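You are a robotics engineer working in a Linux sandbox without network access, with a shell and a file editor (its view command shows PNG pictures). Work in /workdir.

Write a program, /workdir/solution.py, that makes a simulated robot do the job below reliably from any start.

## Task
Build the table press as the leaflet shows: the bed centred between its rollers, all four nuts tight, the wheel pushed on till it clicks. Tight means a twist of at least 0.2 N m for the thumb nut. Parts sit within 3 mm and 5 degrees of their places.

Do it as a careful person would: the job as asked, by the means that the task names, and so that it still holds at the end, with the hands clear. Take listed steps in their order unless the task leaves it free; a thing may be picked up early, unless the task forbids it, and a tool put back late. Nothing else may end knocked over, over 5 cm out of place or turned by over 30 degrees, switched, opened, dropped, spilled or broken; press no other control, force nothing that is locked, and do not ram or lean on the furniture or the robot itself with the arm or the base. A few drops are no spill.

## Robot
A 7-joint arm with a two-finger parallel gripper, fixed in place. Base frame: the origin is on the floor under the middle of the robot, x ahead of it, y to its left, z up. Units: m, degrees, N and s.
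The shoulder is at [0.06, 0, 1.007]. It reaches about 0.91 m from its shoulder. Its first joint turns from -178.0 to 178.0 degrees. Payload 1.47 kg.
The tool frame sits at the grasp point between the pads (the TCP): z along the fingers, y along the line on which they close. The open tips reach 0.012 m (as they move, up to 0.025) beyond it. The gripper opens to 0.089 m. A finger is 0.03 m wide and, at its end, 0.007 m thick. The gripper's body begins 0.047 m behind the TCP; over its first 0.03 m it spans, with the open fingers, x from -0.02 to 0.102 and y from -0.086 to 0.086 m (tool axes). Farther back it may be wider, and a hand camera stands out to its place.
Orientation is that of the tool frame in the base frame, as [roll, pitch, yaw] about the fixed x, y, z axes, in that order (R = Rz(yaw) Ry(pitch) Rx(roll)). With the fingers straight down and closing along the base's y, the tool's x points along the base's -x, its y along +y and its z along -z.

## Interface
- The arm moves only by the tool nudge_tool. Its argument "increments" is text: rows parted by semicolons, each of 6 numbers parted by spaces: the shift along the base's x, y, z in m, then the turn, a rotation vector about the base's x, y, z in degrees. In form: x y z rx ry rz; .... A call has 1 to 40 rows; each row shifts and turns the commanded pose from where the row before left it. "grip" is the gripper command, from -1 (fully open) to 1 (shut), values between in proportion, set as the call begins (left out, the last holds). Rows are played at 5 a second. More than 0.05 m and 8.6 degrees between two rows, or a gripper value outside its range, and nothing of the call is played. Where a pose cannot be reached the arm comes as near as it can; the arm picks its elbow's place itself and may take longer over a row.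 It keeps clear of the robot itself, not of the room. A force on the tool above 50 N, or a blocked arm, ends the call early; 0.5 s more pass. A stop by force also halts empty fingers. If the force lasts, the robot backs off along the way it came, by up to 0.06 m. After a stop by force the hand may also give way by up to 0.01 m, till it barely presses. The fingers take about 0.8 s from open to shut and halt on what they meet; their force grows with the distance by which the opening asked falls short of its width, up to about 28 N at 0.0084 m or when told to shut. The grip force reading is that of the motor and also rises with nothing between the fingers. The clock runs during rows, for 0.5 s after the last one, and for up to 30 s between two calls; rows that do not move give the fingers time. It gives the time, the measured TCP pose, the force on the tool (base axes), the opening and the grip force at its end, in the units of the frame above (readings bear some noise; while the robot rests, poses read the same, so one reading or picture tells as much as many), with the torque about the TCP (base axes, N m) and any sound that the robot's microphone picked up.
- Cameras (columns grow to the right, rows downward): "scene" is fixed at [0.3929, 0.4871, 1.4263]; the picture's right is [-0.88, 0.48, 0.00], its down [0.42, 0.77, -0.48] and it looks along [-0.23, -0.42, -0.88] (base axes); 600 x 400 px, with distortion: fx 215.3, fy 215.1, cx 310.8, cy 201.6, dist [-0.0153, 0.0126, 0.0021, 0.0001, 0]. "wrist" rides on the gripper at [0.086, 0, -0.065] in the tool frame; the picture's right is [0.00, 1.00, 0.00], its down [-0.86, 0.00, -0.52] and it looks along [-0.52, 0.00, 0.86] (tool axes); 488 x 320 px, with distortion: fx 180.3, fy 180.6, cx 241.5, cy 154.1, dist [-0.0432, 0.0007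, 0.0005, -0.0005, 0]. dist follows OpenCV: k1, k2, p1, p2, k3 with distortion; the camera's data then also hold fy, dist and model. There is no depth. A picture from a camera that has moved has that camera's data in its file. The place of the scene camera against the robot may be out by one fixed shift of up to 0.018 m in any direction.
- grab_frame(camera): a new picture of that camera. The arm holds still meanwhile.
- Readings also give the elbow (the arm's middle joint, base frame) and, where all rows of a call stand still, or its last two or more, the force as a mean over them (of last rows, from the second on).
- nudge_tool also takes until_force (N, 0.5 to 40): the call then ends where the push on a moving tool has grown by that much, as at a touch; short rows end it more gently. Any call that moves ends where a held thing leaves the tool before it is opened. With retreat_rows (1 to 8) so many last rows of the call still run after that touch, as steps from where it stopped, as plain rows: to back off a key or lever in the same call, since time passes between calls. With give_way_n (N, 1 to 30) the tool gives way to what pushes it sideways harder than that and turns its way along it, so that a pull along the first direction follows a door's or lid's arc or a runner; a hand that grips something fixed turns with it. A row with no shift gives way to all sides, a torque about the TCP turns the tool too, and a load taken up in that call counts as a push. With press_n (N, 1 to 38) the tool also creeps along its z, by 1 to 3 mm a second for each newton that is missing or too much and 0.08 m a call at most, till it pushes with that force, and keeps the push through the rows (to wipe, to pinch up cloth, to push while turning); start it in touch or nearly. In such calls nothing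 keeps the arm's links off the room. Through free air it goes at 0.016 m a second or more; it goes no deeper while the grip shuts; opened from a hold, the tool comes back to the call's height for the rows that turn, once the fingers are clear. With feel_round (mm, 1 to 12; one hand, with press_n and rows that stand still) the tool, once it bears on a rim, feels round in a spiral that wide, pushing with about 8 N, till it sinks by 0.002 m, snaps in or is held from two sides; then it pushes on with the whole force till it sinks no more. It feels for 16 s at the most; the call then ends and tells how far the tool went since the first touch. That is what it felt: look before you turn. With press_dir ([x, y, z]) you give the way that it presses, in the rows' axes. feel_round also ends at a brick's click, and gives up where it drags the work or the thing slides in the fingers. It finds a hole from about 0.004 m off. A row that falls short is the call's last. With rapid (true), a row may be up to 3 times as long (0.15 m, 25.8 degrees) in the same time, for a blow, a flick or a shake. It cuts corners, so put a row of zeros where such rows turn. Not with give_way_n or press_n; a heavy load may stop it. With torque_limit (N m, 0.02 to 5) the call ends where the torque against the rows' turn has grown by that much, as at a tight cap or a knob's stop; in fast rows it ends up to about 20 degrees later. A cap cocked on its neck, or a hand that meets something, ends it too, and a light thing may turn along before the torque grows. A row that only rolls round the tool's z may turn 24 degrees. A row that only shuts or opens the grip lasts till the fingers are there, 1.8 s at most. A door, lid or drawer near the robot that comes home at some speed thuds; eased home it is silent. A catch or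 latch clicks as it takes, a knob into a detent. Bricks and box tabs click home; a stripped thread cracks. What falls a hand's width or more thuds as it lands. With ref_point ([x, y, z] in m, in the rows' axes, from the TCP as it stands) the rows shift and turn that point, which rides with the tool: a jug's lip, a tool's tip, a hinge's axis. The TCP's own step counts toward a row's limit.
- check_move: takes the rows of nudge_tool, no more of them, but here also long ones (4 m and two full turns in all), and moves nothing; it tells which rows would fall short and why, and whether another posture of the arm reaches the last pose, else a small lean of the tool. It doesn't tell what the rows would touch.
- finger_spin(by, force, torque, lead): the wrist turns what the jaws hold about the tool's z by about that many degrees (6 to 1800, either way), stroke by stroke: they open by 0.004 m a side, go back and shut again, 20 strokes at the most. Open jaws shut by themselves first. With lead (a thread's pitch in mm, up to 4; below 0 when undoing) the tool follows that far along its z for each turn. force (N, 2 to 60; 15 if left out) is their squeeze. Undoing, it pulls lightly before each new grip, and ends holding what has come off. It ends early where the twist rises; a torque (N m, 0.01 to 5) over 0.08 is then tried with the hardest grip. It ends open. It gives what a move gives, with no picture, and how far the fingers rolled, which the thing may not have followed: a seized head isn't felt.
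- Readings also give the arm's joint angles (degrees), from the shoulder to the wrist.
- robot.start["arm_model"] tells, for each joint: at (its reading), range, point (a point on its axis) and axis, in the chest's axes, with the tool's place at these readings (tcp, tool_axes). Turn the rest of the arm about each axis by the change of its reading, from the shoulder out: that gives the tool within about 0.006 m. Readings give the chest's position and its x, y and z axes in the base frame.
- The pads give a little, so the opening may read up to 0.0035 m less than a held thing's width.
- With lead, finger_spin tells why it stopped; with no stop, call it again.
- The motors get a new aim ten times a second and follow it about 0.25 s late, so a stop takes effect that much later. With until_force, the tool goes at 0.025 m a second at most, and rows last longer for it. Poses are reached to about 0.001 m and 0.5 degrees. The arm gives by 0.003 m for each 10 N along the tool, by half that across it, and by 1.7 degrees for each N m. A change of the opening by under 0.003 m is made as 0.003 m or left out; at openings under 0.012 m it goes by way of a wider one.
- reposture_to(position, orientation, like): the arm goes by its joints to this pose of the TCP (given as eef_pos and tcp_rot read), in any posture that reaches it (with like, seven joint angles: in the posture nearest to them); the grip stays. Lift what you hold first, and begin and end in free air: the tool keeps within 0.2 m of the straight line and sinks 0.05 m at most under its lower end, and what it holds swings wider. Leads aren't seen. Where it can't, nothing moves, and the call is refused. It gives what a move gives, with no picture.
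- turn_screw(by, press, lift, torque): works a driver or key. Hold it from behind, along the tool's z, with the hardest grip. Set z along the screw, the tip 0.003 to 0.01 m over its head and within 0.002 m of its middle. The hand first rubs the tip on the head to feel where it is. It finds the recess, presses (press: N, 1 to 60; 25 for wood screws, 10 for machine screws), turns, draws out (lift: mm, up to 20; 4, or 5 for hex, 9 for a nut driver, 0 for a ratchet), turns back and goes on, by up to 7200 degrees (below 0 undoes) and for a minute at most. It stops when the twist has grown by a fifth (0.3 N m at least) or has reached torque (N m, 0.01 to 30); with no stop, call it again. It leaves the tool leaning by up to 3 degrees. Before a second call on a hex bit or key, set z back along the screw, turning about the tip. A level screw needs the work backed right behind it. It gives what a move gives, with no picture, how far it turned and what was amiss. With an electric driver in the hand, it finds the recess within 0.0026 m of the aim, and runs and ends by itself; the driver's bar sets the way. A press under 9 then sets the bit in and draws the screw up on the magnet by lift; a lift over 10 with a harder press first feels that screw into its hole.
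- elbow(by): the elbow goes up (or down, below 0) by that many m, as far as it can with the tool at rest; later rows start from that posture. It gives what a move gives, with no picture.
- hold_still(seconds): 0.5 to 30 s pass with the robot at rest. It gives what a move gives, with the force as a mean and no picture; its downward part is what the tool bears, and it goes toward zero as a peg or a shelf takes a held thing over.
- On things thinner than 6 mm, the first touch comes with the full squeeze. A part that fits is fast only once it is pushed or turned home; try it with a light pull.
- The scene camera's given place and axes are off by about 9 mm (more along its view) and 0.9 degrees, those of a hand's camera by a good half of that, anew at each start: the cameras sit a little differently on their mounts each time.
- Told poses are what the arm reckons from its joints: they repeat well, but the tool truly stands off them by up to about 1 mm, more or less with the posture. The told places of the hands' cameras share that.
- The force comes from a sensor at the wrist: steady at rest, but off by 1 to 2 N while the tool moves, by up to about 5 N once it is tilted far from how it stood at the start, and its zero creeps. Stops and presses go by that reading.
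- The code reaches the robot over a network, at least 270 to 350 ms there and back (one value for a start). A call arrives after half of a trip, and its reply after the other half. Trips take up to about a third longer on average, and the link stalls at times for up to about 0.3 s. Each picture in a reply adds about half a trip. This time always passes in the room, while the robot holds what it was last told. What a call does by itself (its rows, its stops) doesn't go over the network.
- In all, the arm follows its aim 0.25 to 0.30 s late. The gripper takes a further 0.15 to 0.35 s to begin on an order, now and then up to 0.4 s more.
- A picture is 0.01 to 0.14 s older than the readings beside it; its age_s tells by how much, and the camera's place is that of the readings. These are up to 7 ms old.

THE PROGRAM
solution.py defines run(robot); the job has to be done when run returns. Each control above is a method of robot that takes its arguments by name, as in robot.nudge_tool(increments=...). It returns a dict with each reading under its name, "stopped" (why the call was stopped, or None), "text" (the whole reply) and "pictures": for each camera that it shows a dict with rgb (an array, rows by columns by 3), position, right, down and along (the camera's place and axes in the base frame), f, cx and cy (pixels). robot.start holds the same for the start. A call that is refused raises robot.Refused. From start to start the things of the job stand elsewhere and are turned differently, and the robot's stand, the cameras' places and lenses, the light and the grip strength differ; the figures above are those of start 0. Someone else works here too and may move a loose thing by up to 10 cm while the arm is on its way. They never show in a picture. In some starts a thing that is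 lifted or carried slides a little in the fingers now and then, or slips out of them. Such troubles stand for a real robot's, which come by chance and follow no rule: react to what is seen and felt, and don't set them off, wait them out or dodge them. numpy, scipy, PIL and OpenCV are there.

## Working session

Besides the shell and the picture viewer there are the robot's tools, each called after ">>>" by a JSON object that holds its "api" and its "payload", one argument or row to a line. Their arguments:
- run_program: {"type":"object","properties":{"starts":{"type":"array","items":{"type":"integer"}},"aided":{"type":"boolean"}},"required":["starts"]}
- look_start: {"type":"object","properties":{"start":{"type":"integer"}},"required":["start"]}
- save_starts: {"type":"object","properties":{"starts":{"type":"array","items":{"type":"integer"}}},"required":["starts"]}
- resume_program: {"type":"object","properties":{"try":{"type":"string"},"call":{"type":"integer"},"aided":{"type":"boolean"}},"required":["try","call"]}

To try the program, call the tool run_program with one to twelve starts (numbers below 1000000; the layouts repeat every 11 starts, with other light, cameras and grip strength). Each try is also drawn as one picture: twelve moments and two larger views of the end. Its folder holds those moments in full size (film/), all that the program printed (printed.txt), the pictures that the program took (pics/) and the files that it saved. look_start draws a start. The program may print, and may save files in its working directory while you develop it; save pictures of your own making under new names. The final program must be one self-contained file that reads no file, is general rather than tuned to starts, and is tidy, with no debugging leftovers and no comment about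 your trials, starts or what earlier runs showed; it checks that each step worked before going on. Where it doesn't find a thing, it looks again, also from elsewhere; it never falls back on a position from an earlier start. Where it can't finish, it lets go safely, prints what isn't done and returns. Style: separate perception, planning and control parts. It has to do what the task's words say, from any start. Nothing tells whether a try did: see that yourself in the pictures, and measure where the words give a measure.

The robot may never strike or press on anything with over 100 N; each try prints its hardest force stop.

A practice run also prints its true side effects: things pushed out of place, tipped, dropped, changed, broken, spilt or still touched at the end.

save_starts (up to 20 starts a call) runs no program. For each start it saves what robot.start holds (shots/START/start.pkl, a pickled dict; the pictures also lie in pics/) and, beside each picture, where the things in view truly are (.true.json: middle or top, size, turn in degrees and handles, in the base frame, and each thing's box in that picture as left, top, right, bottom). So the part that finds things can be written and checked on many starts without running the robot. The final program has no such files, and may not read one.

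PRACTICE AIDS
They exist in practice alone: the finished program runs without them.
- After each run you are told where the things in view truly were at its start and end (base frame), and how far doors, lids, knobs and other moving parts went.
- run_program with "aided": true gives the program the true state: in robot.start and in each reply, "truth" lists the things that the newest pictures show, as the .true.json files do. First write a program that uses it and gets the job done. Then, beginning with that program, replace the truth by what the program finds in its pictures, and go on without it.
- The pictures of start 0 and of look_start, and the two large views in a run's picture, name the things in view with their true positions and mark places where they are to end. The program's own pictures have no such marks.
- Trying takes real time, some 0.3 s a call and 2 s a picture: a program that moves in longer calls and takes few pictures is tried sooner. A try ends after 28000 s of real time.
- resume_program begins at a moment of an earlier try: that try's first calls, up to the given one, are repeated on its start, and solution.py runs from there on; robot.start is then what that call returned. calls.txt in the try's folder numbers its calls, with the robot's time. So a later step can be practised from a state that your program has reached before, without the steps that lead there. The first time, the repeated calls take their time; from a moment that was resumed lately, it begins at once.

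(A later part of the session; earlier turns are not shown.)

```bash
cd /workdir/dev && cat src/h_job.py
```

```text
# =============================================================================
# 5. The job
# =============================================================================

TRIES = 7
ON_SEAT = (2.7 * MM, 3.2 * MM, 5)       # how far a part may seem off its seat: sideways, in height and in degrees


class Job:
    """Builds the press, seat by seat."""

    def __init__(self, robot):
        self.arm = Arm(robot)
        self.room = self.press = None
        self.done = []                          # the seats whose parts have been checked
        self.shaken = False                     # whether the step in hand has had a setback
        self.shunned = []                       # tool poses at which a grasp came to nothing
        self.last_seen = {}                     # for each kind of part, where one has gone missing
        self.picked = collections.Counter()     # how often each thing has been tried

    # ---- looking ----

    def travel(self, goal):
        held = self.arm.load and self.arm.load.thing
        self.arm.travel(goal, obstacles(self.room, held) if self.room else BENCH)

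    def pictures_from(self, tools):
        """Views, with the fingers out of the way, from as many of some tool poses as the arm gets to."""
        views = []
        for tool in tools:
            with contextlib.suppress(Setback):
                self.travel(tool)
                if self.arm.opening < WIDEST - 5 * MM:
                    self.arm.set_opening(WIDEST)
                views.append(self.arm.picture())
        if not views:
            raise Setback('no viewpoint is within reach')
        return views

    def look_at(self, point, span, count):
        arm = self.arm
        tools = viewpoints(arm.model, arm.mount, point, span, hand(WIDEST) + fingers(arm.opening), obstacles(self.room), count)
        if len(tools) > 1 and angle(arm.tool, tools[-1]) < angle(arm.tool, tools[0]):
            tools.reverse()
        return self.pictures_from(tools)

    def survey(self):
        """Finds all the things, looking from elsewhere while any is lacking, and calibrates the camera on the base."""
        arm, views = self.arm, []
        for sweep in range(3):
            tools = survey_poses(arm.model, arm.mount, sweep)
            if not views:
                with contextlib.suppress(Setback):
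                    arm.repose(tools[0])
            views += self.pictures_from(tools)
            arm.mount.balance(views)
            self.room = Room(views)
            if take_stock(self.room, views):
                break
        if not self.room.all(BASE):
            raise Setback('the base is not to be seen')
        self.press = Press(self.room.all(BASE)[0])
        self.view_press(self.press.base.middle, 0.24, 2)
        base = self.press.base
        calibrate(base, self.look_at(base.middle - 0.03 * Z, 0.2, 6), self.room.solids(base, BOARD))

    def view_press(self, point, span, count):
        """Views of a point on the press. They settle where the press stands, even if it has been moved."""
        press, own = self.press, carry(inverse(self.press.base.pose), point)
        for _ in range(3):
            views = self.look_at(carry(press.base.pose, own), span, count)
            if press.follow(views, self.room):
                return views
            press.find_again(self.look_at(press.base.middle, 0.3, 3), self.room)
        raise Setback('the press is not to be found')

    def confirm(self, thing, fallen):
        """Measures a loose thing from close by, or forgets it if it isn't there."""
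        with contextlib.suppress(Setback):
            if recognise(thing, self.look_at(thing.middle, 0.09 + 1.2 * thing.part.shape.radius, 3 + fallen), self.room, fallen):
                tell_apart(self.room)
                return True
        self.forget(thing)
        return False

    def forget(self, thing):
        self.room.things.remove(thing)
        self.last_seen.setdefault(thing.part, thing.middle)

    def search_for(self, part):
        """Finds a part that has been moved or has fallen, round where it last was and then all over the bench."""
        arm, room = self.arm, self.room
        spot, views, refuted = np.r_[self.last_seen.get(part, self.press.base.middle)[:2], BENCH_HEIGHT], [], []
        for sweep, radius in enumerate((0.16, 0.45, 1.2, 1.2)):
            views += self.pictures_from(survey_poses(arm.model, arm.mount, sweep - 1)) if sweep else self.look_at(spot, 0.28, 5)
            for thing in sightings(part, views, spot, radius, room):
                if len(refuted) < 3 * sweep + 3 and all(np.linalg.norm(thing.middle - place) > 0.02 for place in refuted):
                    refuted.append(thing.middle)
                    room.things.append(thing)
                    if self.confirm(thing, True):
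                        self.last_seen.pop(part, None)
                        return thing
        raise Setback(f'the {part.name} is not to be found')

    def choose(self, part, thing=None):
        """A loose part of a kind, freshly measured: the one given, or one that lies on the press, or the least tried."""
        def rank(other):
            return other is not thing, not self.press.bears(other), self.picked[other], distance(other.pose, self.press.base.pose)

        for _ in range(6):
            thing = min((other for other in self.room.all(part) if other not in self.press.things), key=rank, default=None)
            if thing is None or not self.confirm(thing, self.picked[thing] > 0):
                thing = self.search_for(part)
            if thing.part is part:
                return thing
        raise Setback(f'no {part.name} is to be seen')

    # ---- taking and putting ----

    def reach_for(self, thing, grasp, width):
        """Brings the open fingers round a thing, after a last look at it."""
        arm = self.arm
        arm.set_opening(opened(width))
        self.travel(grasp @ shift(0, 0, -BACK_OFF))
        where = still_there(thing, arm.picture(), self.room)
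        if where is None:
            raise Setback(f'the {thing.part.name} has been moved')
        grasp, thing.pose = shift(where[:3, 3] - thing.pose[:3, 3]) @ grasp, where
        arm.go(grasp @ shift(0, 0, -0.03), force=6)
        if not arm.go(grasp, 2 * MM, 5) and distance(arm.tool, grasp) > 2 * MM:
            self.shunned.append(grasp)
            raise Setback(f'the fingers met something beside the {thing.part.name}')

    def take(self, thing, transfer):
        """Grasps a thing, lifts it and sees how it sits in the fingers."""
        arm, thing.pose = self.arm, transfer.source
        self.reach_for(thing, transfer.source @ transfer.grasp, transfer.hold.width)
        arm.grip(thing, transfer.hold, transfer.grasp)
        if not arm.go(shift(transfer.lift) @ arm.tool, 4 * MM, 20):
            arm.rest()
            arm.load = None
            raise Setback(f'the {thing.part.name} is stuck')
        if transfer.hold.exact:
            self.see_load()

    def see_load(self):
        view = self.arm.picture()
        self.arm.load.update(view, self.room.solids(self.arm.load.thing, BOARD))
        return view

    def let_go(self, wide=False):
        """Opens the fingers a little, or as far as there is room, and draws them back."""
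        arm = self.arm
        if arm.shut:
            opening = opened(arm.opening + 1 * MM)
            while wide and opening < WIDEST and room_left(hand(opened(opening)), arm.tool, obstacles(self.room))[0] > NEAR_MISS:
                opening = opened(opening)
            arm.set_opening(opening)
        arm.go(arm.tool @ shift(0, 0, -BACK_OFF), 5 * MM)

    def set_down(self, where):
        """Puts the load on the bench."""
        arm = self.arm
        goal = arm.load.tool_for(where)
        self.travel(shift(0.035 * Z) @ goal)
        arm.go(shift(0.018 * Z) @ goal, force=5)
        arm.go(shift(-0.015 * Z) @ goal, 1 * MM, 3)
        self.let_go(wide=at_rest(arm.load.thing.part, where) is None)

    def park(self):
        """Puts the load on a bare place, to be taken anew."""
        arm, load = self.arm, self.arm.load
        arm.go(shift(taking(load.thing.part, load.thing.pose, obstacles(self.room, load.thing)).way) @ arm.tool, 3 * MM, 20)
        self.see_load()
        where = plan_parking(arm.model, self.room, load.thing, load.pose, hand(opened(load.width)))
        if where is not None:
            self.set_down(where)

    def free_hand(self):
        """Gets the hand empty and clear, whatever it was doing."""
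        arm = self.arm
            if arm.load:
                self.park()
        with contextlib.suppress(Setback):
            if arm.load:
                arm.go(shift((BENCH_HEIGHT - lowest(arm.body, arm.tool) - 0.01) * Z) @ arm.tool, 2 * MM, 3)
        with contextlib.suppress(Setback):
            self.let_go()

    def fetch(self, seat):
        """Takes a part in a grasp that suits its seat, setting it down and taking it anew if need be."""
        thing = None
        for _ in range(4):
            thing = self.choose(seat.part, thing)
            self.picked[thing] += 1
            target = seating(seat, self.press, obstacles(self.room, thing))
            transfer, final = plan_fetch(self.arm.model, self.room, thing, target, self.shunned)
            if transfer is None:
                self.shunned.clear()
                raise Setback(f'no grasp suits the {seat.part.name}')
            self.take(thing, transfer)
            if final:
                return transfer
            self.set_down(transfer.target)
        raise Setback(f'the {seat.part.name} does not come within reach')

    # ---- seating ----

    def aim(self, seat, planned):
        """From a new picture, the tool's pose at which the load will sit on its seat."""
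        arm, press, view = self.arm, self.press, self.see_load()
        if not press.follow([view], self.room):
            raise Setback('the press has been moved')
        for carrier in seat.carriers:
            press.refine(carrier, [view], self.room, 0.4)
        goal = arm.load.tool_for(press.target(seat) @ planned)
        cramped = room_left(hand(opened(arm.load.width, 2 * MM)), goal, obstacles(self.room, arm.load.thing))[0] < -0.5 * MM
        off_axis = np.linalg.norm(arm.load.pose[:2, 3]) > 1.5 * MM or angle_of(goal[:3, 2], -Z) > 2.5
        if cramped or (seat.part is NUT and off_axis):
            raise Setback(f'the {seat.part.name} has slid in the fingers')
        return goal

    def bring(self, seat, planned):
        """Brings the load in line with its seat, just short of it. Gives the tool's pose at the seat."""
        way, goal = self.press.way(seat), self.arm.load.tool_for(self.press.target(seat) @ planned)
        lead_in = 0.025 * Z if seat.part is not WHEEL else 0.009 * way
        self.travel(shift(seat.entry * way + lead_in) @ goal)
        for height in (0.008, 0.004):
            goal = self.aim(seat, planned)
            self.arm.go(shift((seat.entry + height) * way) @ goal, 2 * MM, 4)
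        return goal

    def slide_in(self, seat, goal, down_to):
        """Slides the load on to its seat, feeling for the gap at a rim and yielding where it binds. Tells if it got there."""
        arm, way = self.arm, self.press.way(seat)

        def height():
            return (arm.tool[:3, 3] - goal[:3, 3]) @ way

        arm.rest()
        free, force, arm.clicked = (arm.force, arm.moment), 3, False
        for _ in range(10):
            stages = [(min(seat.rims) * MM - 5 * MM, 1 * MM), (down_to + 5 * MM, 2 * MM), (down_to - 2 * MM, 1 * MM)]
            for end, step in stages:
                if down_to - 3 * MM < end < height() and not arm.go(shift(end * way) @ goal, step, force):
                    break
            if height() < down_to + 2.4 * MM or (seat.part is WHEEL and arm.clicked):
                return True
            rim = min(seat.rims, key=lambda rim: abs(rim * MM - height()))
            directions = [self.press.base.pose[:3, :3] @ direction for direction in seat.rims[rim]]
            if height() > rim * MM - 3 * MM:
                if not arm.feel_for_gap(way, search_pattern(directions)):
                    break
            else:
                arm.give_way(way, *free)
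                force = min(force + 4, 19)
            goal = shift(-height() * way) @ arm.tool
        return height() < down_to + 7 * MM and seat.part is not NUT

    def place(self, seat, planned):
        """Puts the load on its seat, drawing back and aiming anew if it doesn't go."""
        down_to = {NUT: seat.entry - 1 * MM, WHEEL: 3 * MM}.get(seat.part, 0)
        for _ in range(2):
            goal = self.bring(seat, planned)
            if self.slide_in(seat, goal, down_to):
                return goal
            self.draw_back(seat, goal)
        raise Setback(f'the {seat.part.name} does not go on to its seat')

    def draw_back(self, seat, goal):
        arm, way = self.arm, self.press.way(seat)
        arm.go(shift((seat.entry + 0.009 - (arm.tool[:3, 3] - goal[:3, 3]) @ way) * way) @ arm.tool, 2 * MM, 20)

    def make_room(self):
        """Draws the press by the frame in the hand, if the wheel couldn't be put on where it stands."""
        arm, press = self.arm, self.press
        path = plan_elbow_room(arm.model, self.room, press, arm.tool, hand(arm.opening))
        if path:
            held = inverse(press.base.pose) @ arm.tool
            arm.play([where @ held for where in path], until_force=35)
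            press.move_to(on_bench(arm.tool @ inverse(held)))
            arm.relax()

    def click_home(self, seat, goal):
        """Pushes the wheel along its axle, harder each time, till it clicks."""
        arm, way = self.arm, self.press.way(seat)
        for force in (4, 10, 17, 25, 35):
            if not arm.clicked:
                arm.go(shift(-(5 * MM + 2 * GIVE * force) * way) @ goal, 0.8 * MM, force)
        arm.relax()
        if not arm.clicked:
            self.draw_back(seat, goal)
            raise Setback('the wheel does not click')

    def tighten(self, seat):
        """Spins a nut down till it is tight. One that jams on its way is undone a little and spun down again."""
        arm, nut, grasp, jammed = self.arm, self.press.fitted[seat], self.arm.tool, False
        above = grasp[2, 3] - nut.pose[2, 3]
        for _ in range(3):
            if jammed:
                arm.spin(-540)
            tight = any(arm.spin(1800) for _ in range(5))
            nut.pose = self.press.target(seat)
            self.let_go()
            height = self.sound(seat)
            if tight and height < ON_SEAT[1]:
                return
            jammed = tight
            grasp = pose(grasp[:3, :3], nut.pose[:3, 3] + above * Z)
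            self.reach_for(nut, grasp, NUT.holds[0].width)
        raise Setback('the nut does not come tight')

    def sound(self, seat):
        """Looks at the part on a seat, and gives its height over it."""
        thing = self.press.fitted[seat]
        views = self.view_press(thing.middle, 0.12 + seat.part.shape.radius, 2)
        if self.press.sound(seat, views, self.room) < SEEN:
            raise Setback(f'the {seat.part.name} is not to be seen on its seat')
        return self.press.height(seat)

    def fit_part(self, seat):
        """One step of the leaflet, from finding the part to seeing it in its place."""
        arm, press = self.arm, self.press
        transfer = self.fetch(seat)
        thing = arm.load.thing
        goal = self.place(seat, inverse(press.target(seat)) @ transfer.target)
        press.fitted[seat] = thing
        if seat.part is NUT:
            self.tighten(seat)
        else:
            if seat is SEATS[0]:
                self.make_room()
            if seat is BED_SEAT:
                arm.slide_to(press.bed_place())
            if seat.part is WHEEL:
                self.click_home(seat, goal)
            self.let_go()
            self.sound(seat)
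        self.verify(seat)

    def centre_bed(self, tolerance):
        """Shifts the bed by a handle till it lies in the middle."""
        arm, press, bed = self.arm, self.press, self.press.fitted[BED_SEAT]
        for _ in range(3):
            if press.misfit(BED_SEAT)[0] < tolerance:
                return
            here, there = (Station(where[None], 0 * Z, obstacles(self.room, bed)) for where in (bed.pose, press.bed_place()))
            transfer = plan_transfer(arm.model, BED, here, there)
            if transfer is None:
                return
            self.reach_for(bed, bed.pose @ transfer.grasp, transfer.hold.width)
            try:
                arm.grip(bed, transfer.hold, transfer.grasp)
                arm.slide_to(press.bed_place())
            finally:
                self.let_go()
            self.sound(BED_SEAT)

    def verify(self, seat):
        if seat is BED_SEAT:
            self.centre_bed(1.2 * MM)
        if np.greater(self.press.misfit(seat), ON_SEAT).any():
            raise Setback(f'the {seat.part.name} is off its seat')

    def retrieve(self, seat):
        """Finds what has fallen out of the fingers. Tells whether it has simply dropped into its place."""
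        thing, press, self.arm.dropped = self.arm.dropped, self.press, None
        target = press.target(seat)
        if np.linalg.norm(np.cross(thing.pose[:3, 3] - target[:3, 3], press.way(seat))) < 6 * MM:
            press.fitted[seat], thing.pose = thing, nearest_alike(seat.part, target, thing.pose)
            with contextlib.suppress(Setback):
                self.sound(seat)
                if seat.part in (NUT, WHEEL):
                    del press.fitted[seat]
                    return False
                return True
            del press.fitted[seat]
        self.forget(thing)
        self.search_for(thing.part)
        return False

    def fit(self, seat):
        self.press.fitted.pop(seat, None)
        if self.arm.dropped and self.retrieve(seat):
            return self.verify(seat)
        if self.shaken:
            self.view_press(self.press.base.middle, 0.24, 2)
        self.fit_part(seat)

    def finish(self):
        """Sees that the bed has stayed in the middle, and takes the hand away."""
        self.sound(BED_SEAT)
        self.centre_bed(2.2 * MM)
        self.travel(survey_poses(self.arm.model, self.arm.mount, 0)[1])

    def persist(self, step, *arguments):
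        """Does a step, and after a setback frees the hand and begins it anew."""
        for attempt in range(TRIES):
            self.shaken = attempt > 0
            try:
                return step(*arguments)
            except Exception as setback:
                print(f'Setback: {setback}.')
                self.free_hand()
        raise Setback(f'{TRIES} tries in a row have failed')

    def build(self):
        if self.press is None:
            self.persist(self.survey)
        for seat in SEATS[len(self.done):]:
            self.persist(self.fit, seat)
            self.done.append(seat)
        self.persist(self.finish)


def run(robot):
    job = Job(robot)
    try:
        job.build()
        print('The press is built.')
    except Setback as setback:
        lacking = [seat.part.name for seat in SEATS if seat not in job.done] or ['the last check of the bed']
        print(f'Stopped: {setback}. Not done: {", ".join(lacking)}.')
```

```bash
cd /workdir/dev && cat src/e_find.py src/e_measure.py
```

```text
# ---- finding parts by colour ----

CELL = 0.004
FARTHEST = 0.98


@dataclass(eq=False)
class Thing:
    """A part in the room."""
    part: Part
    pose: np.ndarray
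    score: float = 0.0

    @property
    def solids(self):
        return self.part.shape.solids.at(self.pose)

    @property
    def middle(self):
        return carry(self.pose, self.part.shape.middle)


def solids_of(things):
    return joined(thing.solids for thing in things)


def grid_round(spot, radius):
    steps = np.arange(-radius, radius + CELL, CELL)
    return np.stack(np.meshgrid(spot[0] + steps, spot[1] + steps), -1)


def colour_map(views, colour, cells, screen, doubt=0.3):
    """For places in the room, how far the views that show them agree on a colour."""
    total, count = np.zeros(len(cells)), np.zeros(len(cells))
    for view in views:
        pixels = view.project(cells)
        seen = np.flatnonzero(view.past_hand(pixels))
        seen = seen[~screen.hide(cells[seen], view.eye)]
        total[seen] += view.likeness(colour, pixels[seen])
        count[seen] += 1
    return total / (count + doubt)


class Room:
    """The bench top as the views show it, and the things found on it."""

    def __init__(self, views):
        self.things, self.cells = [], grid_round((0, 0), FARTHEST)
        places = np.c_[self.cells.reshape(-1, 2), np.full(self.cells[..., 0].size, BENCH_HEIGHT)]
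        agreed = colour_map(views, 'bench', places, Solids()).reshape(self.cells.shape[:2])
        top = cv2.morphologyEx((agreed > 0.3).astype(np.uint8), cv2.MORPH_OPEN, np.ones((5, 5)))
        labels = cv2.connectedComponents(cv2.dilate(top, np.ones((17, 17))))[1]
        self.bare = (top > 0) & (labels == np.bincount(labels[top > 0], minlength=1).argmax())
        self.edge = cv2.convexHull(self.cells[self.bare].astype(np.float32))

    def all(self, *parts):
        return [thing for thing in self.things if thing.part in parts]

    def solids(self, *without):
        """Everything but some things or kinds of part."""
        return solids_of(thing for thing in self.things if thing not in without and thing.part not in without)

    def holds_twin(self, thing, *without):
        """Whether something of a thing's looks is already known to be in its very place."""
        return any(np.linalg.norm(other.middle - thing.middle) < min(0.6 * thing.part.shape.radius, 0.014)
                   for other in self.all(*look_alikes(thing.part)) if other not in without)

    def inside_edge(self, spot):
        """How far inside the bench's edge a spot lies."""
        return cv2.pointPolygonTest(self.edge, (float(spot[0]), float(spot[1])), True)


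def colour_response(part, views, grid, room, up):
    """For each place of a grid, how well a patch of the part's colour there has the part's outline."""
    swatches = [part.swatches[part.colour].at(lying) for lying in lying_poses(part, [up])]
    level = swatches[0].centre[:, 2].max()
    cells = np.c_[grid.reshape(-1, 2), np.full(grid[..., 0].size, np.mean(part.heights) + level)]
    agreed = colour_map(views, part.colour, cells, solids_of(room.all(LEAFLET))).astype(np.float32)
    some = np.flatnonzero(agreed > 0.05)
    taken = room.solids(BOARD).grown(2 * MM) + solids_of(room.all(LEAFLET)).grown(12 * MM)
    agreed[some[taken.contain(cells[some])]] = 0
    scale = max(1, part.shape.radius / 0.08) * MM
    near = grid_round((0, 0), CELL * round((part.shape.radius + 12 * scale) / CELL))
    flat = np.c_[near.reshape(-1, 2), np.full(near[..., 0].size, level)]
    responses = []
    for swatch in swatches:
        inner, gap, rim = (swatch.grown(by * scale).contain(flat) for by in (1, 5, 12))
        kernel = inner / inner.sum() - (rim & ~gap) / (rim & ~gap).sum()
        responses.append(cv2.filter2D(agreed.reshape(grid.shape[:2]), -1, kernel.reshape(near.shape[:2])))
    return np.max(responses, axis=0)


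def colour_spots(part, views, spot, radius, room, ups):
    """Likely places of a part on the bench within a radius of a spot, best first, with their likelihoods."""
    grid = grid_round(spot, radius + part.shape.radius)
    best = np.max([colour_response(part, views, grid, room, up) for up in ups], axis=0)
    best[np.linalg.norm(grid - spot[:2], axis=-1) > radius] = 0
    while best.max() > 0.1:
        place = grid.reshape(-1, 2)[best.argmax()]
        if part is LEAFLET or (room.inside_edge(place) > -0.015 and np.linalg.norm(place) < FARTHEST):
            yield place, float(best.max())
        best[np.linalg.norm(grid - place, axis=-1) < max(0.02, 0.4 * part.shape.radius)] = 0


def lattice(solids, share):
    """Three by three by three points in each solid, out to a share of its size."""
    steps = np.array(list(itertools.product((-share, 0, share), repeat=3)))
    return (solids.centre[:, None] + (steps * solids.half[:, None]) @ np.swapaxes(solids.axes, 1, 2)).reshape(-1, 3)


def colour_share(part, where, views, screen):
    """How well (0 to 1) the views show the part's colours where it would have them."""
    shares = []
    for colour, swatch in part.swatches.items():
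        points, values = lattice(swatch.at(where), 0.55), []
        for view in views:
            pixels = view.project(points)
            seen = view.past_hand(pixels) & ~screen.hide(points, view.eye)
            values.extend(view.likeness(colour, pixels[seen]))
        shares.append(np.sum(values) / (len(values) + 2))
    return float(np.mean(shares))


def views_of(point, views, screen, most=4):
    """The nearest views that show a point."""
    point = np.reshape(point, (1, 3))
    good = [view for view in views if view.past_hand(view.project(point))[0] and not screen.hide(point, view.eye)[0]]
    return sorted(good, key=lambda view: np.linalg.norm(view.eye - point))[:most]


def best_match(part, views, spot, window, screen, ups=None, keep=3):
    """The part at the pose near a spot that best explains the views' edges and colours."""
    found = [Thing(part, shift(spot[0], spot[1], BENCH_HEIGHT))]
    for guess in search(part, views, spot, window, screen, ups, keep):
        body, = fit([Body(part.shape, guess)], views, screen, (5, 3.5, 2.5))
        found.append(Thing(part, body.pose, body.support * np.sqrt(colour_share(part, body.pose, views, screen))))
    return max(found, key=lambda thing: thing.score)


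def find(parts, count, views, spot, radius, room, any_way_up=False):
    """Up to `count` new things, each one of some like-coloured kinds of part, within a radius of a spot."""
    ups = {part: part.ups if any_way_up else part.ups[:part.usual_ups] for part in parts}
    first, screen, found = parts[0], room.solids(BOARD), []
    for place, likelihood in itertools.islice(colour_spots(first, views, spot, radius, room, ups[first]), count + 4):
        if len(found) >= count and likelihood < 0.5 * found[count - 1].score:
            break
        near = views_of(np.r_[place, first.heights[-1] + 0.01], views, solids_of(room.all(LEAFLET)))
        window = max(0.01, 0.25 * first.shape.radius)
        for part in parts if len(near) > 1 else ():
            thing = best_match(part, near, place, window, screen, ups[part])
            if thing.score > 0.2 and (part is BOARD or thing.solids.gaps(screen).min() > -7 * MM):
                thing.score = (thing.score + likelihood) / 2
                found.append(thing)
        found.sort(key=lambda thing: -thing.score)
        found = [thing for k, thing in enumerate(found) if not any(
            np.linalg.norm(thing.middle - other.middle) < 0.8 * thing.part.shape.radius for other in found[:k])]
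    return found[:count]


class ColourCloud:
    """How far the views agree on a colour, all through the free space over a stretch of the bench."""

    def __init__(self, colour, views, spot, radius, screen):
        across, up = np.arange(-radius, radius, CELL), np.arange(-CELL, 0.18, CELL)
        grid = np.stack(np.meshgrid(spot[0] + across, spot[1] + across, BENCH_HEIGHT + CELL / 2 + up, indexing='ij'), -1)
        self.cells, self.values = grid.reshape(-1, 3), np.zeros(grid[..., 0].size)
        some = np.flatnonzero((colour_map(views, colour, self.cells, Solids()) > 0.2) & (self.cells[:, 2] > BENCH_HEIGHT))
        for batch in np.array_split(some, len(some) // 20000 + 1):
            self.values[batch] = colour_map(views, colour, self.cells[batch], screen.grown(1.5 * MM), 1) ** 2
        self.field = ndimage.gaussian_filter(self.values.reshape(grid.shape[:3]), 0.6)

    def at(self, points):
        return ndimage.map_coordinates(self.field, np.moveaxis((points - self.cells[0]) / CELL, -1, 0), order=1)


def fill_colours(part, views, spot, radius, screen, count=2500):
    """Poses, any way up and at any height, in which a part fills out its colours round a spot; the best first."""
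    random, patches = np.random.default_rng(0), []
    for colour, swatch in part.swatches.items():
        shell = lattice(swatch.grown(8 * MM), 1)
        shell = random.permutation(shell[~swatch.grown(6 * MM).contain(shell)])[:26]
        inner = random.permutation(lattice(swatch, 0.7))[:40]
        patches.append((ColourCloud(colour, views, spot, radius + part.shape.radius, screen), inner, shell))

    def merits(turns, places):
        def mean(cloud, points):
            return cloud.at(places[:, None] + (points - part.shape.middle) @ turns.inv().as_matrix()).mean(1)
        return sum(mean(cloud, inner) - 0.7 * mean(cloud, shell) for cloud, inner, shell in patches)

    cloud = patches[0][0]
    odds = cloud.values ** 2 * (np.linalg.norm(cloud.cells[:, :2] - spot[:2], axis=1) < radius)
    if odds.max() < 0.02:
        return []
    turns, places = Rotation.from_quat(random.normal(size=(count, 4))), random.choice(cloud.cells, count, p=odds / odds.sum())
    best = merits(turns, places)
    for scale in np.geomspace(0.4, 0.04, 70):
        new_turns = Rotation.from_rotvec(scale * random.normal(size=(count, 3))) * turns
        new_places = places + 0.6 * scale * part.shape.radius * random.normal(size=(count, 3))
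        new = merits(new_turns, new_places)
        better = np.flatnonzero(new > best - 0.015)
        if len(better):
            turns[better], places[better], best[better] = new_turns[better], new_places[better], new[better]
    return [pose(turns[k].as_matrix(), places[k]) @ shift(-part.shape.middle) for k in np.argsort(-best) if best[k] > 0.3 * best.max()]


def search_tumbled(part, views, spot, radius, screen, keep):
    """The likeliest poses of a part that may lie anyhow, and on anything, within a radius of a spot."""
    offsets = 1.2 * fineness(part) * np.array(list(itertools.product(range(-2, 3), repeat=3)))
    poses = distinct(part, fill_colours(part, views, spot, radius, screen), 500, max(12, np.degrees(7 * MM / part.shape.radius)))
    return best_outlined(part, poses, offsets, views, screen, keep)


def search_level(part, views, middle, screen):
    """The likeliest poses of a part that lies level, at whatever height, with its middle near a point."""
    offsets = 1.2 * fineness(part) * np.array(list(itertools.product(range(-4, 5), repeat=3)))
    poses = [shift(middle - carry(lying, part.shape.middle)) @ lying for lying in lying_poses(part)]
    return best_outlined(part, poses, offsets, views, screen, len(part.ups) + 2)


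def take_stock(room, views):
    """Adds to the room whatever of the kit it lacks and the views show. Tells whether it is all there."""
    for parts, count in KIT:
        lacking = count - len(room.all(*parts))
        if lacking > 0:
            found = find(parts, lacking, views, np.zeros(2), FARTHEST, room)
            room.things += found
            if found and parts == (BASE,):
                calibrate(found[0], views, Solids())
    for thing in room.all(LEAFLET, BOARD):
        anchor(thing, views, room.solids(thing, BOARD))
    tell_apart(room)
    return all(len(room.all(*parts)) >= count for parts, count in KIT)


def tell_apart(room):
    """From afar a block passes for a nut: of too many of one kind, the least convincing are of the other."""
    for part, other in ((NUT, BLOCK), (BLOCK, NUT)):
        wanted = sum(seat.part is part for seat in SEATS)
        for thing in sorted(room.all(part), key=lambda thing: -thing.score)[wanted:]:
            thing.part, thing.pose, thing.score = other, shift(thing.middle - other.shape.middle), 0


# ---- measuring from close by ----

FAINTLY, SEEN, CLEARLY = 0.3, 0.42, 0.48        # shares of an outline that count as having seen a thing


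def on_bench(where):
    return pose(turn(Z, heading(where[:3, 0]))[:3, :3], [*where[:2, 3], BENCH_HEIGHT])


def calibrate(base, views, screen):
    """Finds the camera's true place on the hand together with the base's on the bench."""
    body = Body(BASE.shape, on_bench(base.pose), (10, 10, 0.5, 0.3, 0.3, 5))
    fit([body], views, screen, (6, 4, 3, 2.5), calibrate=True)
    base.pose = body.pose
    return body.support


def anchor(thing, views, screen):
    """Fits a thing that can only stand upright on the bench."""
    thing.pose = fit([Body(thing.part.shape, on_bench(thing.pose), (20, 20, 0.5, 0.1, 0.1, 5))], views, screen, (10, 7, 4, 2.5))[0].pose


def at_rest(part, where):
    """The pose exactly level and on the bench or a board, if it is nearly so; or else None."""
    middle = carry(where, part.shape.middle)
    axis = where[:3, np.abs(where[2, :3]).argmax()]
    if part.round_about is X:
        level = aligning(where[:3, 0], where[:3, 0] * [1, 1, 0], middle) @ where
    else:
        level = aligning(axis * np.sign(axis[2]), Z, middle) @ where
    underside = -part.shape.solids.at(level).extent(-Z)
    drop = min((underside - height for height in part.heights), key=abs)
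    if np.radians(angle(level, where)) * part.shape.radius < 1.4 * MM and abs(drop) < 2 * MM:
        return shift(-drop * Z) @ level
    return None


def measure(part, guess, views, screen):
    """A loose part, fitted to close views from a guess at its pose."""
    body, = fit([Body(part.shape, guess, (6, 6, 6, 12, 12, 12))], views, screen, (7, 4, 2.5))
    level = at_rest(part, body.pose)
    if level is not None:
        body, = fit([Body(part.shape, level, (3, 3, 0.6, 0.3, 0.3, 5))], views, screen, (2.5, 2.5))
    return Thing(part, body.pose, body.support * np.sqrt(colour_share(part, body.pose, views, screen)))


def sightings(part, views, spot, radius, room):
    """Things that might be a part that has been moved or has fallen, within a radius of a spot; the likeliest first."""
    things, screen = find(look_alikes(part), 2, views, spot, radius, room, any_way_up=True), room.solids(BOARD)
    near = views_of(spot + 0.05 * Z, views, Solids(), 7)
    for guess in search_tumbled(part, near, spot, min(radius, 0.22), screen, 10):
        things.append(measure(part, guess, near, screen))
    return sorted((thing for thing in things if thing.score > 0.15 and not room.holds_twin(thing)), key=lambda thing: -thing.score)


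def recognise(thing, views, room, fallen=False):
    """Settles what a thing is and how it lies, if close views show it about where it was thought to be."""
    screen, solid, radius = room.solids(thing, BOARD), BENCH + room.solids(thing).boxed(), thing.part.shape.radius
    found = []

    def weigh(part, guesses, odds=1.0):
        for guess in guesses:
            seen = measure(part, guess, views, screen)
            seen.score *= not room.holds_twin(seen, thing)
            sunk = seen.solids.boxed().gaps(solid).min() < -4 * MM
            found.append((seen.score * odds * (0.7 if sunk else 1), seen))
        return max(found, key=lambda pair: pair[0])[1]

    best = weigh(thing.part, [thing.pose])
    for part in look_alikes(thing.part):
        ups = part.ups if fallen else part.ups[:part.usual_ups]
        best = weigh(part, search(part, views, thing.middle, max(0.008, 0.3 * radius), screen, ups, len(ups) + 1))
    if fallen or best.score < CLEARLY:
        for part in look_alikes(thing.part):
            tumbled = search_tumbled(part, views, thing.middle, 0.01 + 0.6 * radius, screen, 6)
            if tumbled:
                weigh(part, tumbled, 0.85)
                best = weigh(part, search_level(part, views, carry(tumbled[0], part.shape.middle), screen), 0.95)
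    if best.score > FAINTLY:
        thing.part, thing.pose, thing.score = best.part, best.pose, 1 + best.score
    return best.score > FAINTLY


def still_there(thing, view, room):
    """The thing's pose as one more view shows it, or None if it has gone from there."""
    body, = fit([Body(thing.part.shape, thing.pose, (0.5, 0.5, 0.5, 0.3, 0.3, 0.5))], [view], room.solids(thing, BOARD), (3, 2.5))
    return body.pose if body.support > min(SEEN, 0.7 * (thing.score - 1)) or body.count < 15 else None


def measure_held(part, expected, view, screen):
    """A part's pose in the tool's frame, where it was or else where it has clearly slid to."""
    swivel = part.shape.radius / 0.025          # the long ones turn in the fingers more readily

    def fitted(guess, play):
        return fit([Body(part.shape, guess, (play, 0.3, play, 0.6, play * swivel, 0.6), True)], [view], screen, (5, 3, 2.5))[0]

    slides = np.array([(x, 0, z) for x in range(-10, 11, 2) for z in range(-6, 19, 2)]) * MM
    guesses = []
    for turned in np.arange(-6, 7) * swivel:
        guess = turn(Y, turned, PADS) @ expected
        scores = outline_scores(part.shape, view.tool @ guess, slides @ view.tool[:3, :3].T, [view], screen, 1.2 * MM, True)
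        guesses.append((scores.max() - abs(turned) / 200, shift(slides[scores.argmax()]) @ guess))
    kept = fitted(expected, 0.45)
    slid = max((fitted(guess, 1.5) for _, guess in sorted(guesses, key=lambda item: -item[0])[:3]), key=lambda body: body.support)
    return slid if slid.support > kept.support + 0.14 else kept


class Press:
    """The base and the parts that have been put on it."""

    def __init__(self, base):
        self.base, self.fitted = base, {}

    @property
    def things(self):
        return [self.base, *self.fitted.values()]

    def way(self, seat):
        return self.base.pose[:3, :3] @ seat.way

    def target(self, seat):
        """Where a seat is, going by what carries it."""
        bases = [nearest_alike(carrier.part, self.fitted[carrier].pose, self.base.pose @ carrier.place) @ inverse(carrier.place)
                 for carrier in seat.carriers] or [self.base.pose]
        return blend(bases[0], bases[-1], 0.5) @ seat.place

    def bed_place(self):
        return nearest_alike(BED, self.base.pose @ BED_SEAT.place, self.fitted[BED_SEAT].pose)

    def bears(self, thing):
        return bool((np.abs(carry(inverse(self.base.pose), thing.middle)[:2]) < [0.1, 0.075]).all())

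    def shape(self):
        placed = [(thing.part.shape, inverse(self.base.pose) @ thing.pose) for thing in self.things]
        return Shape([shape.solids.at(t) for shape, t in placed], [shape.holes.at(t) for shape, t in placed], 2.5)

    def move_to(self, where):
        motion = where @ inverse(self.base.pose)
        for thing in self.things:
            thing.pose = motion @ thing.pose

    def follow(self, views, room):
        """Fits the press as a whole to views. Tells whether they show it about where it was."""
        body = Body(self.shape(), on_bench(self.base.pose), (4, 4, 0.7, 0.2, 0.2, 2))
        fit([body], views, room.solids(*self.things, BOARD))
        if body.support > SEEN:
            self.move_to(body.pose)
        return body.support > SEEN

    def find_again(self, views, room):
        """Searches views for the press after it has been moved. Tells whether it is found."""
        whole = Part('press', self.shape(), BASE.swatches, ONE_WAY, heights=BASE.heights)
        found = best_match(whole, views, self.base.middle, 0.12, room.solids(*self.things, BOARD))
        if found.score > 0.2:
            self.move_to(on_bench(found.pose))
        return found.score > 0.2

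    def sound(self, seat, views, room):
        """Finds how far along its way in the part on a seat has got. Tells how well the views show it."""
        thing, way = self.fitted[seat], self.way(seat)
        home = shift(-self.height(seat) * way) @ thing.pose
        offsets = np.outer(np.arange(-2 * MM, seat.entry + 3 * MM, MM), way)
        scores = outline_scores(seat.part.shape, home, offsets, views, room.solids(thing, BOARD), 1.2 * MM)
        found = []
        for guess in (thing.pose, shift(offsets[scores.argmax()]) @ home):
            thing.pose = guess
            found.append((self.refine(seat, views, room, 2), thing.pose))
        support, thing.pose = found[found[1][0] > found[0][0] + 0.05]
        return support

    def refine(self, seat, views, room, play):
        """Fits the part on a seat by itself, within a play (mm) of where it was. Tells how well the views show it."""
        thing = self.fitted[seat]
        swivel = np.degrees(play * MM / thing.part.shape.radius)
        body = Body(thing.part.shape, thing.pose, (play, play, play, swivel, swivel, swivel))
        fit([body], views, room.solids(thing, BOARD), (2.5 + play, 2.5))
        thing.pose = body.pose
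        return body.support

    def height(self, seat):
        return (self.fitted[seat].pose[:3, 3] - self.target(seat)[:3, 3]) @ self.way(seat)

    def misfit(self, seat):
        """How far the part on a seat is from where the leaflet has it: sideways and in height (m), and in degrees."""
        thing, wanted = self.fitted[seat], self.base.pose @ seat.place
        off = thing.middle - carry(wanted, seat.part.shape.middle)
        turned = angle_of(thing.pose[:3, 2], wanted[:3, 2]) if seat.part is WHEEL else mismatch(seat.part, thing.pose, wanted)[1]
        return float(np.linalg.norm(off[:2])), float(abs(off[2])), turned
```

```bash
cd /workdir/dev && cat src/g_control.py && cat src/b_parts.py
```

```text
# =============================================================================
# 4. Control
# =============================================================================

GIVE = 0.15 * MM        # per newton across the tool
GIVE_TURNING = 1.7      # degrees per newton metre
TIGHT = 0.35            # N m, with a margin over what the leaflet asks
LEAD = 1.6              # mm by which the hand sinks for each turn of a nut


class Setback(Exception):
    """A move or a check failed; the step may be tried again."""


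def tool_pose(reply):
    return pose(Rotation.from_euler('xyz', reply['tcp_rot'], degrees=True).as_matrix(), reply['eef_pos'])


def rows_through(poses):
    steps = (np.r_[b[:3, 3] - a[:3, 3], np.degrees(rotation_vector(b[:3, :3] @ a[:3, :3].T))] for a, b in zip(poses, poses[1:]))
    return '; '.join(' '.join(f'{value:.6f}' for value in step) for step in steps)


def squared(seen, planned):
    """How a thing sits once the pads have squared it: as planned across them, and as it was seen along them."""
    motion = seen @ inverse(planned)
    return shift((carry(motion, PADS) - PADS) * [1, 0, 1]) @ turn(Y, np.degrees(rotation_vector(motion)[1]), PADS) @ planned


@dataclass(eq=False)
class Load:
    """A thing in the fingers."""
    thing: Thing
    pose: np.ndarray        # in the tool's frame
    width: float

    def __post_init__(self):
        self.expected = self.pose

    def update(self, view, screen=Solids()):
        """Sees how the thing sits now. Small changes count as errors of the view and don't add up."""
        part = self.thing.part
        self.pose = measure_held(part, self.expected, view, screen).pose
        self.thing.pose = view.tool @ self.pose
        off, turned = mismatch(part, self.pose, self.expected)
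        if off > 1.3 * MM or turned > 2:
            self.expected = self.pose

    def tool_for(self, where):
        return where @ inverse(self.pose)


class Arm:
    """The robot's controls, with its latest readings."""

    def __init__(self, robot):
        self.robot, self.load, self.dropped = robot, None, None
        self.shut = self.clicked = False
        start = robot.start
        self.read(start)
        self.model = Kinematics(start['arm_model'], pose(np.transpose(start['chest axes']), start['chest position']), self.tool)
        self.mount = Mount(inverse(self.tool) @ camera_pose(start['pictures']['wrist']))

    def call(self, control, **arguments):
        try:
            return getattr(self.robot, control)(**arguments)
        except self.robot.Refused as refusal:
            raise Setback(f'the robot refused a move ({refusal})') from None

    def read(self, reply):
        self.tool, self.angles = tool_pose(reply), np.array(reply['joint angles'])
        self.force, self.moment = np.array(reply['wrist_force']), np.array(reply['moment'])
        self.opening = round(float(np.clip(reply['gripper_width'], 0, WIDEST)), 4)
        self.stopped = reply['stopped']
        self.clicked |= bool(re.search(r'heard:.*(snap|click)', reply['text']))
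        if self.load:
            self.load.thing.pose = self.tool @ self.load.pose

    @property
    def carried(self):
        return self.load.thing.part.shape.solids.at(self.load.pose) if self.load else Solids()

    @property
    def body(self):
        """The hand and its load, in the tool's frame."""
        return hand(self.opening) + self.carried.boxed()

    def picture(self):
        picture = self.call('grab_frame', camera='wrist')['pictures']['wrist']
        return View(picture, self.mount, self.tool[:3, 3], self.opening, self.carried)

    def play(self, poses, **options):
        """Leads the tool through poses and lets it come to rest. Tells whether it got through without a stop."""
        poses = [self.tool, *(step for a, b in zip([self.tool, *poses], poses) for step in straight(a, b, 0.048, 8.4)), poses[-1]]
        for k in range(0, len(poses) - 1, 40):
            self.read(self.call('nudge_tool', increments=rows_through(poses[k:k + 41]), **options))
            if self.load and self.opening < self.load.width - 3 * MM:
                self.lose_hold()
            if self.stopped:
                return False
        return True

    def lose_hold(self):
        """The fingers have closed further: either the load is gone, or they have it by a thinner place."""
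        load, self.load = self.load, None
        self.rest()
        if self.opening < 3 * MM:
            self.dropped = load.thing
            raise Setback(f'the {load.thing.part.name} slipped out of the fingers')
        load.width, self.load = self.opening, load
        raise Setback(f'the {load.thing.part.name} has shifted in the fingers')

    def go(self, goal, step=0.012, force=12):
        """Goes straight to a pose, unless it meets something."""
        return self.play(straight(self.tool, goal, step), until_force=force)

    def rest(self):
        """Stands still, so that the force reads true."""
        self.play([self.tool] * 3)

    def repose(self, tool):
        """Goes to a pose by the joints, ending with the elbow up."""
        self.read(self.call('reposture_to', position=tool[:3, 3].tolist(), like=self.model.solve(tool)[0][0].tolist(),
                            orientation=Rotation.from_matrix(tool[:3, :3]).as_euler('xyz', degrees=True).tolist()))

    def travel(self, goal, others):
        """Goes to a pose round the obstacles, feeling its way where it comes down among them."""
        legs = plan_route(self.model, self.tool, goal, self.body, others)
        if legs is None:
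            raise Setback('no clear way for the hand')
        for tools in legs:
            heights = [lowest(self.body, tool) for tool in tools]
            low = min(heights) < CRUISING_HEIGHT - 0.03 and heights[-1] < heights[0] + 0.03
            if not self.play(tools[1:], **({'until_force': 12} if low else {})):
                self.go(shift(0.03 * Z) @ self.tool, force=25)
                raise Setback('the hand met something on its way')
            if abs(self.angles[2]) > 40 and heights[-1] > CRUISING_HEIGHT - 0.005:
                with contextlib.suppress(Setback):
                    self.repose(shift(0.04 * Z) @ self.tool)
        if distance(self.tool, goal) > 3 * MM or angle(self.tool, goal) > 1.5:
            self.go(goal)
        if distance(self.tool, goal) > 6 * MM or angle(self.tool, goal) > 3:
            raise Setback('the arm fell short')

    def set_opening(self, opening):
        self.load, self.shut = None, opening == 0
        self.read(self.call('nudge_tool', increments='0 0 0 0 0 0', grip=1 - 2 * opening / WIDEST))

    def grip(self, thing, hold, grasp):
        """Shuts the fingers on a thing, and checks by their opening that they have it."""
        seen = inverse(self.tool) @ thing.pose
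        self.set_opening(0)
        self.rest()
        slack = 3 * MM if hold.exact else 12 * MM
        if not hold.width - 3 * MM - slack < self.opening < hold.width + slack:
            raise Setback(f'the fingers missed the {thing.part.name}')
        self.load = Load(thing, squared(seen, inverse(grasp)), self.opening)

    def give_way(self, way, free_force, free_moment):
        """Yields to what pushes the tool across a way, or twists it."""
        self.rest()
        force, moment = self.force - free_force, self.moment - free_moment
        force = force - way * (force @ way)
        self.play([twist(np.r_[GIVE * force, np.radians(GIVE_TURNING) * moment], self.tool[:3, 3]) @ self.tool])

    def slide_to(self, wanted):
        """Slides the load, which rests on something level, to a pose."""
        for _ in range(4):
            where = self.load.thing.pose
            off, yaw = (wanted - where)[:3, 3] * [1, 1, 0], wrap(heading(wanted[:3, 0]) - heading(where[:3, 0]))
            if np.linalg.norm(off) < 0.4 * MM or not self.go(shift(off) @ turn(Z, yaw, where[:3, 3]) @ self.tool, 1 * MM, 20):
                break

    def relax(self):
        """Takes back a level push, so that nothing springs when the fingers open."""
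        self.rest()
        if np.linalg.norm(self.force[:2]) > 3:
            self.play([shift(GIVE * self.force * [1, 1, 0]) @ self.tool])

    def feel_for_gap(self, way, shifts):
        """From a touch on a rim, taps round about. Tells whether the load sank in somewhere."""
        touch = self.tool
        for offset in shifts:
            above = shift(1.5 * MM * way + offset) @ touch
            self.play([shift((above[:3, 3] - self.tool[:3, 3]) @ way * way) @ self.tool, above])
            self.go(shift(-4.5 * MM * way) @ above, 0.8 * MM, 3)
            if (touch[:3, 3] - self.tool[:3, 3]) @ way > 2 * MM:
                return True
        return False

    def spin(self, degrees):
        """Turns the nut between the fingers, following it along its thread. Tells whether it came tight."""
        self.load, self.shut = None, False
        self.read(self.call('finger_spin', by=degrees, force=15, torque=TIGHT, lead=LEAD * np.sign(degrees)))
        return 'torque' in (self.stopped or '')


# ---- the parts, as measured (mm) ----

BENCH_HEIGHT = 0.740
BOARD_HEIGHT = 0.748
BENCH = box(4000, 4000, (-200, 0)).at(shift(0, 0, BENCH_HEIGHT))
SIDES = (1, -1)
STUDS = [(66 * sx, 42 * sy) for sx in SIDES for sy in SIDES]
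ONE_WAY = (pose(),)
HALF_TURN = (pose(), turn(Z, 180))
QUARTER_TURNS = tuple(turn(Z, a) for a in range(0, 360, 90))


@dataclass(eq=False)
class Part:
    """A kind of part."""
    name: str
    shape: Shape
    swatches: dict                  # its colours, the chief one first, and where it shows them
    alike: tuple = HALF_TURN        # turns that leave it as it was
    ups: tuple = (Z,)               # its own directions that point up when it lies still
    round_about: object = None      # an axis about which its turn doesn't matter
    holds: list = field(default_factory=list)
    weight: float = 0.1             # kg, roughly
    usual_ups: int = 1              # how many of the ups need no fall to come about
    heights: tuple = (BENCH_HEIGHT, BOARD_HEIGHT)   # at which its underside may lie

    @property
    def colour(self):
        return next(iter(self.swatches))


@dataclass(eq=False)
class Hold:
    """Where the pads can close on a part: along `axis`, on a patch of faces `width` apart."""
    axis: np.ndarray
    width: float
    patch: Solids
    cost: float = 0.0
    exact: bool = True              # or else the part may swivel as the pads close


def _base():
    plate = box(168.6, 149.2, (1, 14.8))
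    label = box(70, (-69.5, -57), (14.7, 16.2))
    studs = [rod((x, y, 14), (x, y, 129), 7.6) for x, y in STUDS]
    swatches = {'grey': box(168, 149, (14, 16)), 'label': label}
    return Part('base', Shape([plate, label, *studs], spacing=3), swatches, ONE_WAY, heights=(BENCH_HEIGHT,))


def _frame():
    cheeks = [box(16, (7.5 * s, 53.8 * s), (0, 89.6)) for s in SIDES]
    ledges = [box((7.5, 18.7), (21 * s, 53 * s), (28, 37.6)) for s in SIDES]
    holes = [rod((0, 42 * s, 0), (0, 42 * s, 89.6), 9) for s in SIDES]
    holds = [Hold(X, 16 * MM, joined(cheeks))]
    holds += [Hold(Y, 46.5 * MM, box(16, (7.5 * s, 54 * s), (45, 90)), 2) for s in SIDES]
    return Part('side frame', Shape([*cheeks, box(16, 15.1, (0, 14.4)), *ledges], holes, 2.5),
                {'green': joined(cheeks)}, ONE_WAY, ups=(Z, X, -X, Y, -Y), holds=holds, weight=0.5)


def _roller(name, colour, right_end, alike):
    body = rod((-50.2, 0, 0), (50.2, 0, 0), 31.9)
    solids = [body, rod((-56, 0, 0), (56, 0, 0), 20.7), rod((-77, 0, 0), (right_end, 0, 0), 13.8)]
    swatches = {colour: body, 'steel': rod((80, 0, 0), (96, 0, 0), 13)} if right_end > 80 else {colour: body}
    return Part(name, Shape(solids), swatches, alike, round_about=X, holds=[Hold(Y, 32 * MM, box(34, 32, 2))], weight=0.7)


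def _bed():
    plate = box(111.7, 189.5, (0, 5.7))
    handles = [box(42.6, (82.9 * s, 93.6 * s), (5, 23.2)) for s in SIDES]
    holds = [Hold(Y, 12 * MM, box(44, (82.3 * s, 94.3 * s), (6, 24))) for s in SIDES]
    return Part('bed', Shape([plate, *handles], spacing=3), {'brown': box(111, 180, (4, 5.7))}, holds=holds, weight=0.3,
                heights=(BENCH_HEIGHT, BOARD_HEIGHT, BOARD_HEIGHT + 12 * MM))


def _block():
    solids = [box(16.5, 13.7, (0, 21.6))] + [box((8.5 * s, 11.3 * s), 21.6, (5.2, 21.6)) for s in SIDES]
    holds = [Hold(X, 23 * MM, box(23, 22, (5, 22))), Hold(Y, 22 * MM, box(23, 22, (5, 22)))]
    for yaw in (15, 30, 45, 60, 75, -15, -30, -45, -60, -75):
        axis = turn(Z, yaw)[:3, 0]
        holds.append(Hold(axis, np.abs(axis) @ [23, 22, 0] * MM, box(3, 3, (5, 22)), 2, exact=False))
    return Part('bearing block', Shape(solids, spacing=1.2), {'brass': joined(solids)}, ups=(Z, Y, X, -Z), holds=holds,
                usual_ups=4)


def _bar():
    body = box(16, 108, (0, 9.8))
    solids = [body, rod((0, 0, 9), (0, 0, 18), 5.9), rod((0, 0, 17.1), (0, 0, 25), 14.8)]
    holes = [rod((0, 42 * s, 0), (0, 42 * s, 9.8), 9.1) for s in SIDES]
    holds = [Hold(X, 16 * MM, box(16, 108, (0, 10))), Hold(Y, 15 * MM, box(3, 15, (17, 26)), 2),
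             Hold(Z, 26 * MM, box(11, 11, (0, 26)), exact=False)]
    return Part('bridge bar', Shape(solids, holes, 1.5), {'black': body}, ups=(Z, X), holds=holds, usual_ups=2)


def _nut():
    body = rod((0, 0, 4.5), (0, 0, 14.6), 26.4)
    shape = Shape([body, rod((0, 0, 0), (0, 0, 5), 16)], [rod((0, 0, 0), (0, 0, 14.6), 8.1)], 1.2)
    return Part('thumb nut', shape, {'brass': body}, ONE_WAY, (Z, -Z, X), Z, [Hold(Y, 26.3 * MM, box(7, 26, (4.5, 14.6)))])


def _wheel():
    hub = rod((0, 0, 0), (0, 0, 33), 27.7)
    ends = [(34 * sx, 34 * sy, 8) for sx in SIDES for sy in SIDES]
    knobs = [ball(end, 15) for end in ends]
    solids = [hub, *knobs] + [rod((0, 0, 8), end, 6.8) for end in ends]
    holds = [Hold(axis, 28 * MM, box(*(4 + 24 * axis[:2]), (2, 33))) for axis in (X, Y)]
    return Part('star wheel', Shape(solids, spacing=1.5), {'red': hub, 'black': joined(knobs)}, QUARTER_TURNS, (Z, -Z),
                holds=holds, weight=0.2)


def _leaflet():
    sheet, margin = (box(420, 2, (0, top)).at(turn(X, -29)) for top in (303, 30))
    return Part('leaflet', Shape([sheet], spacing=8), {'white': margin}, ONE_WAY, heights=(BENCH_HEIGHT,))


BASE, FRAME, BED, BLOCK, BAR, NUT, WHEEL = _base(), _frame(), _bed(), _block(), _bar(), _nut(), _wheel()
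BARE_ROLLER = _roller('bare roller', 'steel', 77, HALF_TURN)
FELTED_ROLLER = _roller('felted roller', 'felt', 97.2, ONE_WAY)
BOARD = Part('board', Shape([box(270, 310, (0, 8))], spacing=8), {'wood': box(270, 310, (7, 8))}, heights=(BENCH_HEIGHT,))
LEAFLET = _leaflet()

# What belongs on the bench, and how many; those that are easiest to tell come first.
KIT = [((LEAFLET,), 1), ((BASE,), 1), ((BOARD,), 2), ((BED,), 1), ((FRAME,), 2), ((WHEEL,), 1), ((FELTED_ROLLER,), 1),
       ((BARE_ROLLER,), 1), ((BAR,), 2), ((NUT, BLOCK), 6)]


def look_alikes(part):
    return next(parts for parts, _ in KIT if part in parts)


# ---- the leaflet's steps, in the base's frame (mm) ----

@dataclass(eq=False)
class Seat:
    """Where a part belongs. It comes in against `way`, and passes each rim at some height above the seat."""
    part: Part
    place: np.ndarray
    rims: dict                  # height: the directions in which the part may miss the gap there
    carriers: tuple = ()        # the seats of the parts that carry it, if not the base
    way: np.ndarray = field(default_factory=Z.copy)

    @property
    def entry(self):
        return max(self.rims) * MM


def _seats():
    def at(*place):
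        return shift(np.array(place) * MM)

    frames = tuple(Seat(FRAME, at(66 * s, 0, 16) @ turn(Z, 90 + 90 * s), {113: (X, Y)}) for s in (-1, 1))
    felted = Seat(FELTED_ROLLER, at(0, 0, 76), {40: (X,), 34: (Y,)}, frames)
    return [*frames,
            Seat(BARE_ROLLER, at(0, 0, 38), {78: (X,), 72: (Y,)}, frames),
            Seat(BED, at(0, 0, 54), {75: (X,), 52: (X,)}, frames),
            felted,
            *(Seat(BLOCK, at(66 * s, 0, 83), {23: (Y,), 17.8: (X,)}, (frame,)) for s, frame in zip((-1, 1), frames)),
            *(Seat(BAR, at(66 * s, 0, 106), {23: (X, Y)}) for s in (-1, 1)),
            *(Seat(NUT, at(x, y, 116), {13: (X, Y)}) for x, y in STUDS),
            Seat(WHEEL, at(80, 0, 76) @ turn(Y, 90), {18: (Y, Z)}, (felted,), X)]


SEATS = _seats()
BED_SEAT = next(seat for seat in SEATS if seat.part is BED)


# ---- the hand, in the tool's frame (mm) ----

WIDEST = 0.0889
PADS = 0.015 * Z        # about where the fingertips hold things


def tip_reach(opening):
    """How far the fingertips reach beyond the grasp point; the fingers swing on links."""
    return np.sqrt(0.055 ** 2 - (opening / 2 - 0.009) ** 2) - 0.0299


def fingers(opening):
    tip, inner = tip_reach(opening) / MM, opening / 2 / MM
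    knee = 53 - 9 * (opening / WIDEST) ** 2
    steps = [(30, 0, 7, -14, 0), (30, 0, 10, -39, -14), (36, 4, 20, -75, -39),
             (20, 20, 32, -75, -48), (20, 30, knee - 9, -110, -55), (20, 30, knee, -100, -62)]
    return joined(box(wide, (s * (inner + a), s * (inner + b)), (tip + top, tip + end))
                  for wide, a, b, top, end in steps for s in SIDES)


@functools.lru_cache(None)
def hand(opening):
    """The fingers, the links, the body, the camera on its stalk and the wrist."""
    return joined([fingers(opening), box(42, 104, (-77, -47)), box(66, 104, (-110, -77)), box(78, 108, (-180, -110)),
                   box((-60, -30), 40, (-122, -76)), box((70, 112), 30, (-108, -58)), box((35, 85), 10, (-135, -85)),
                   box(84, 84, (-290, -180))])


@functools.lru_cache(None)
def hand_in_view(opening):
    return (fingers(opening) + box(40, 104, (-100, -47))).grown(1.2 * MM)
```

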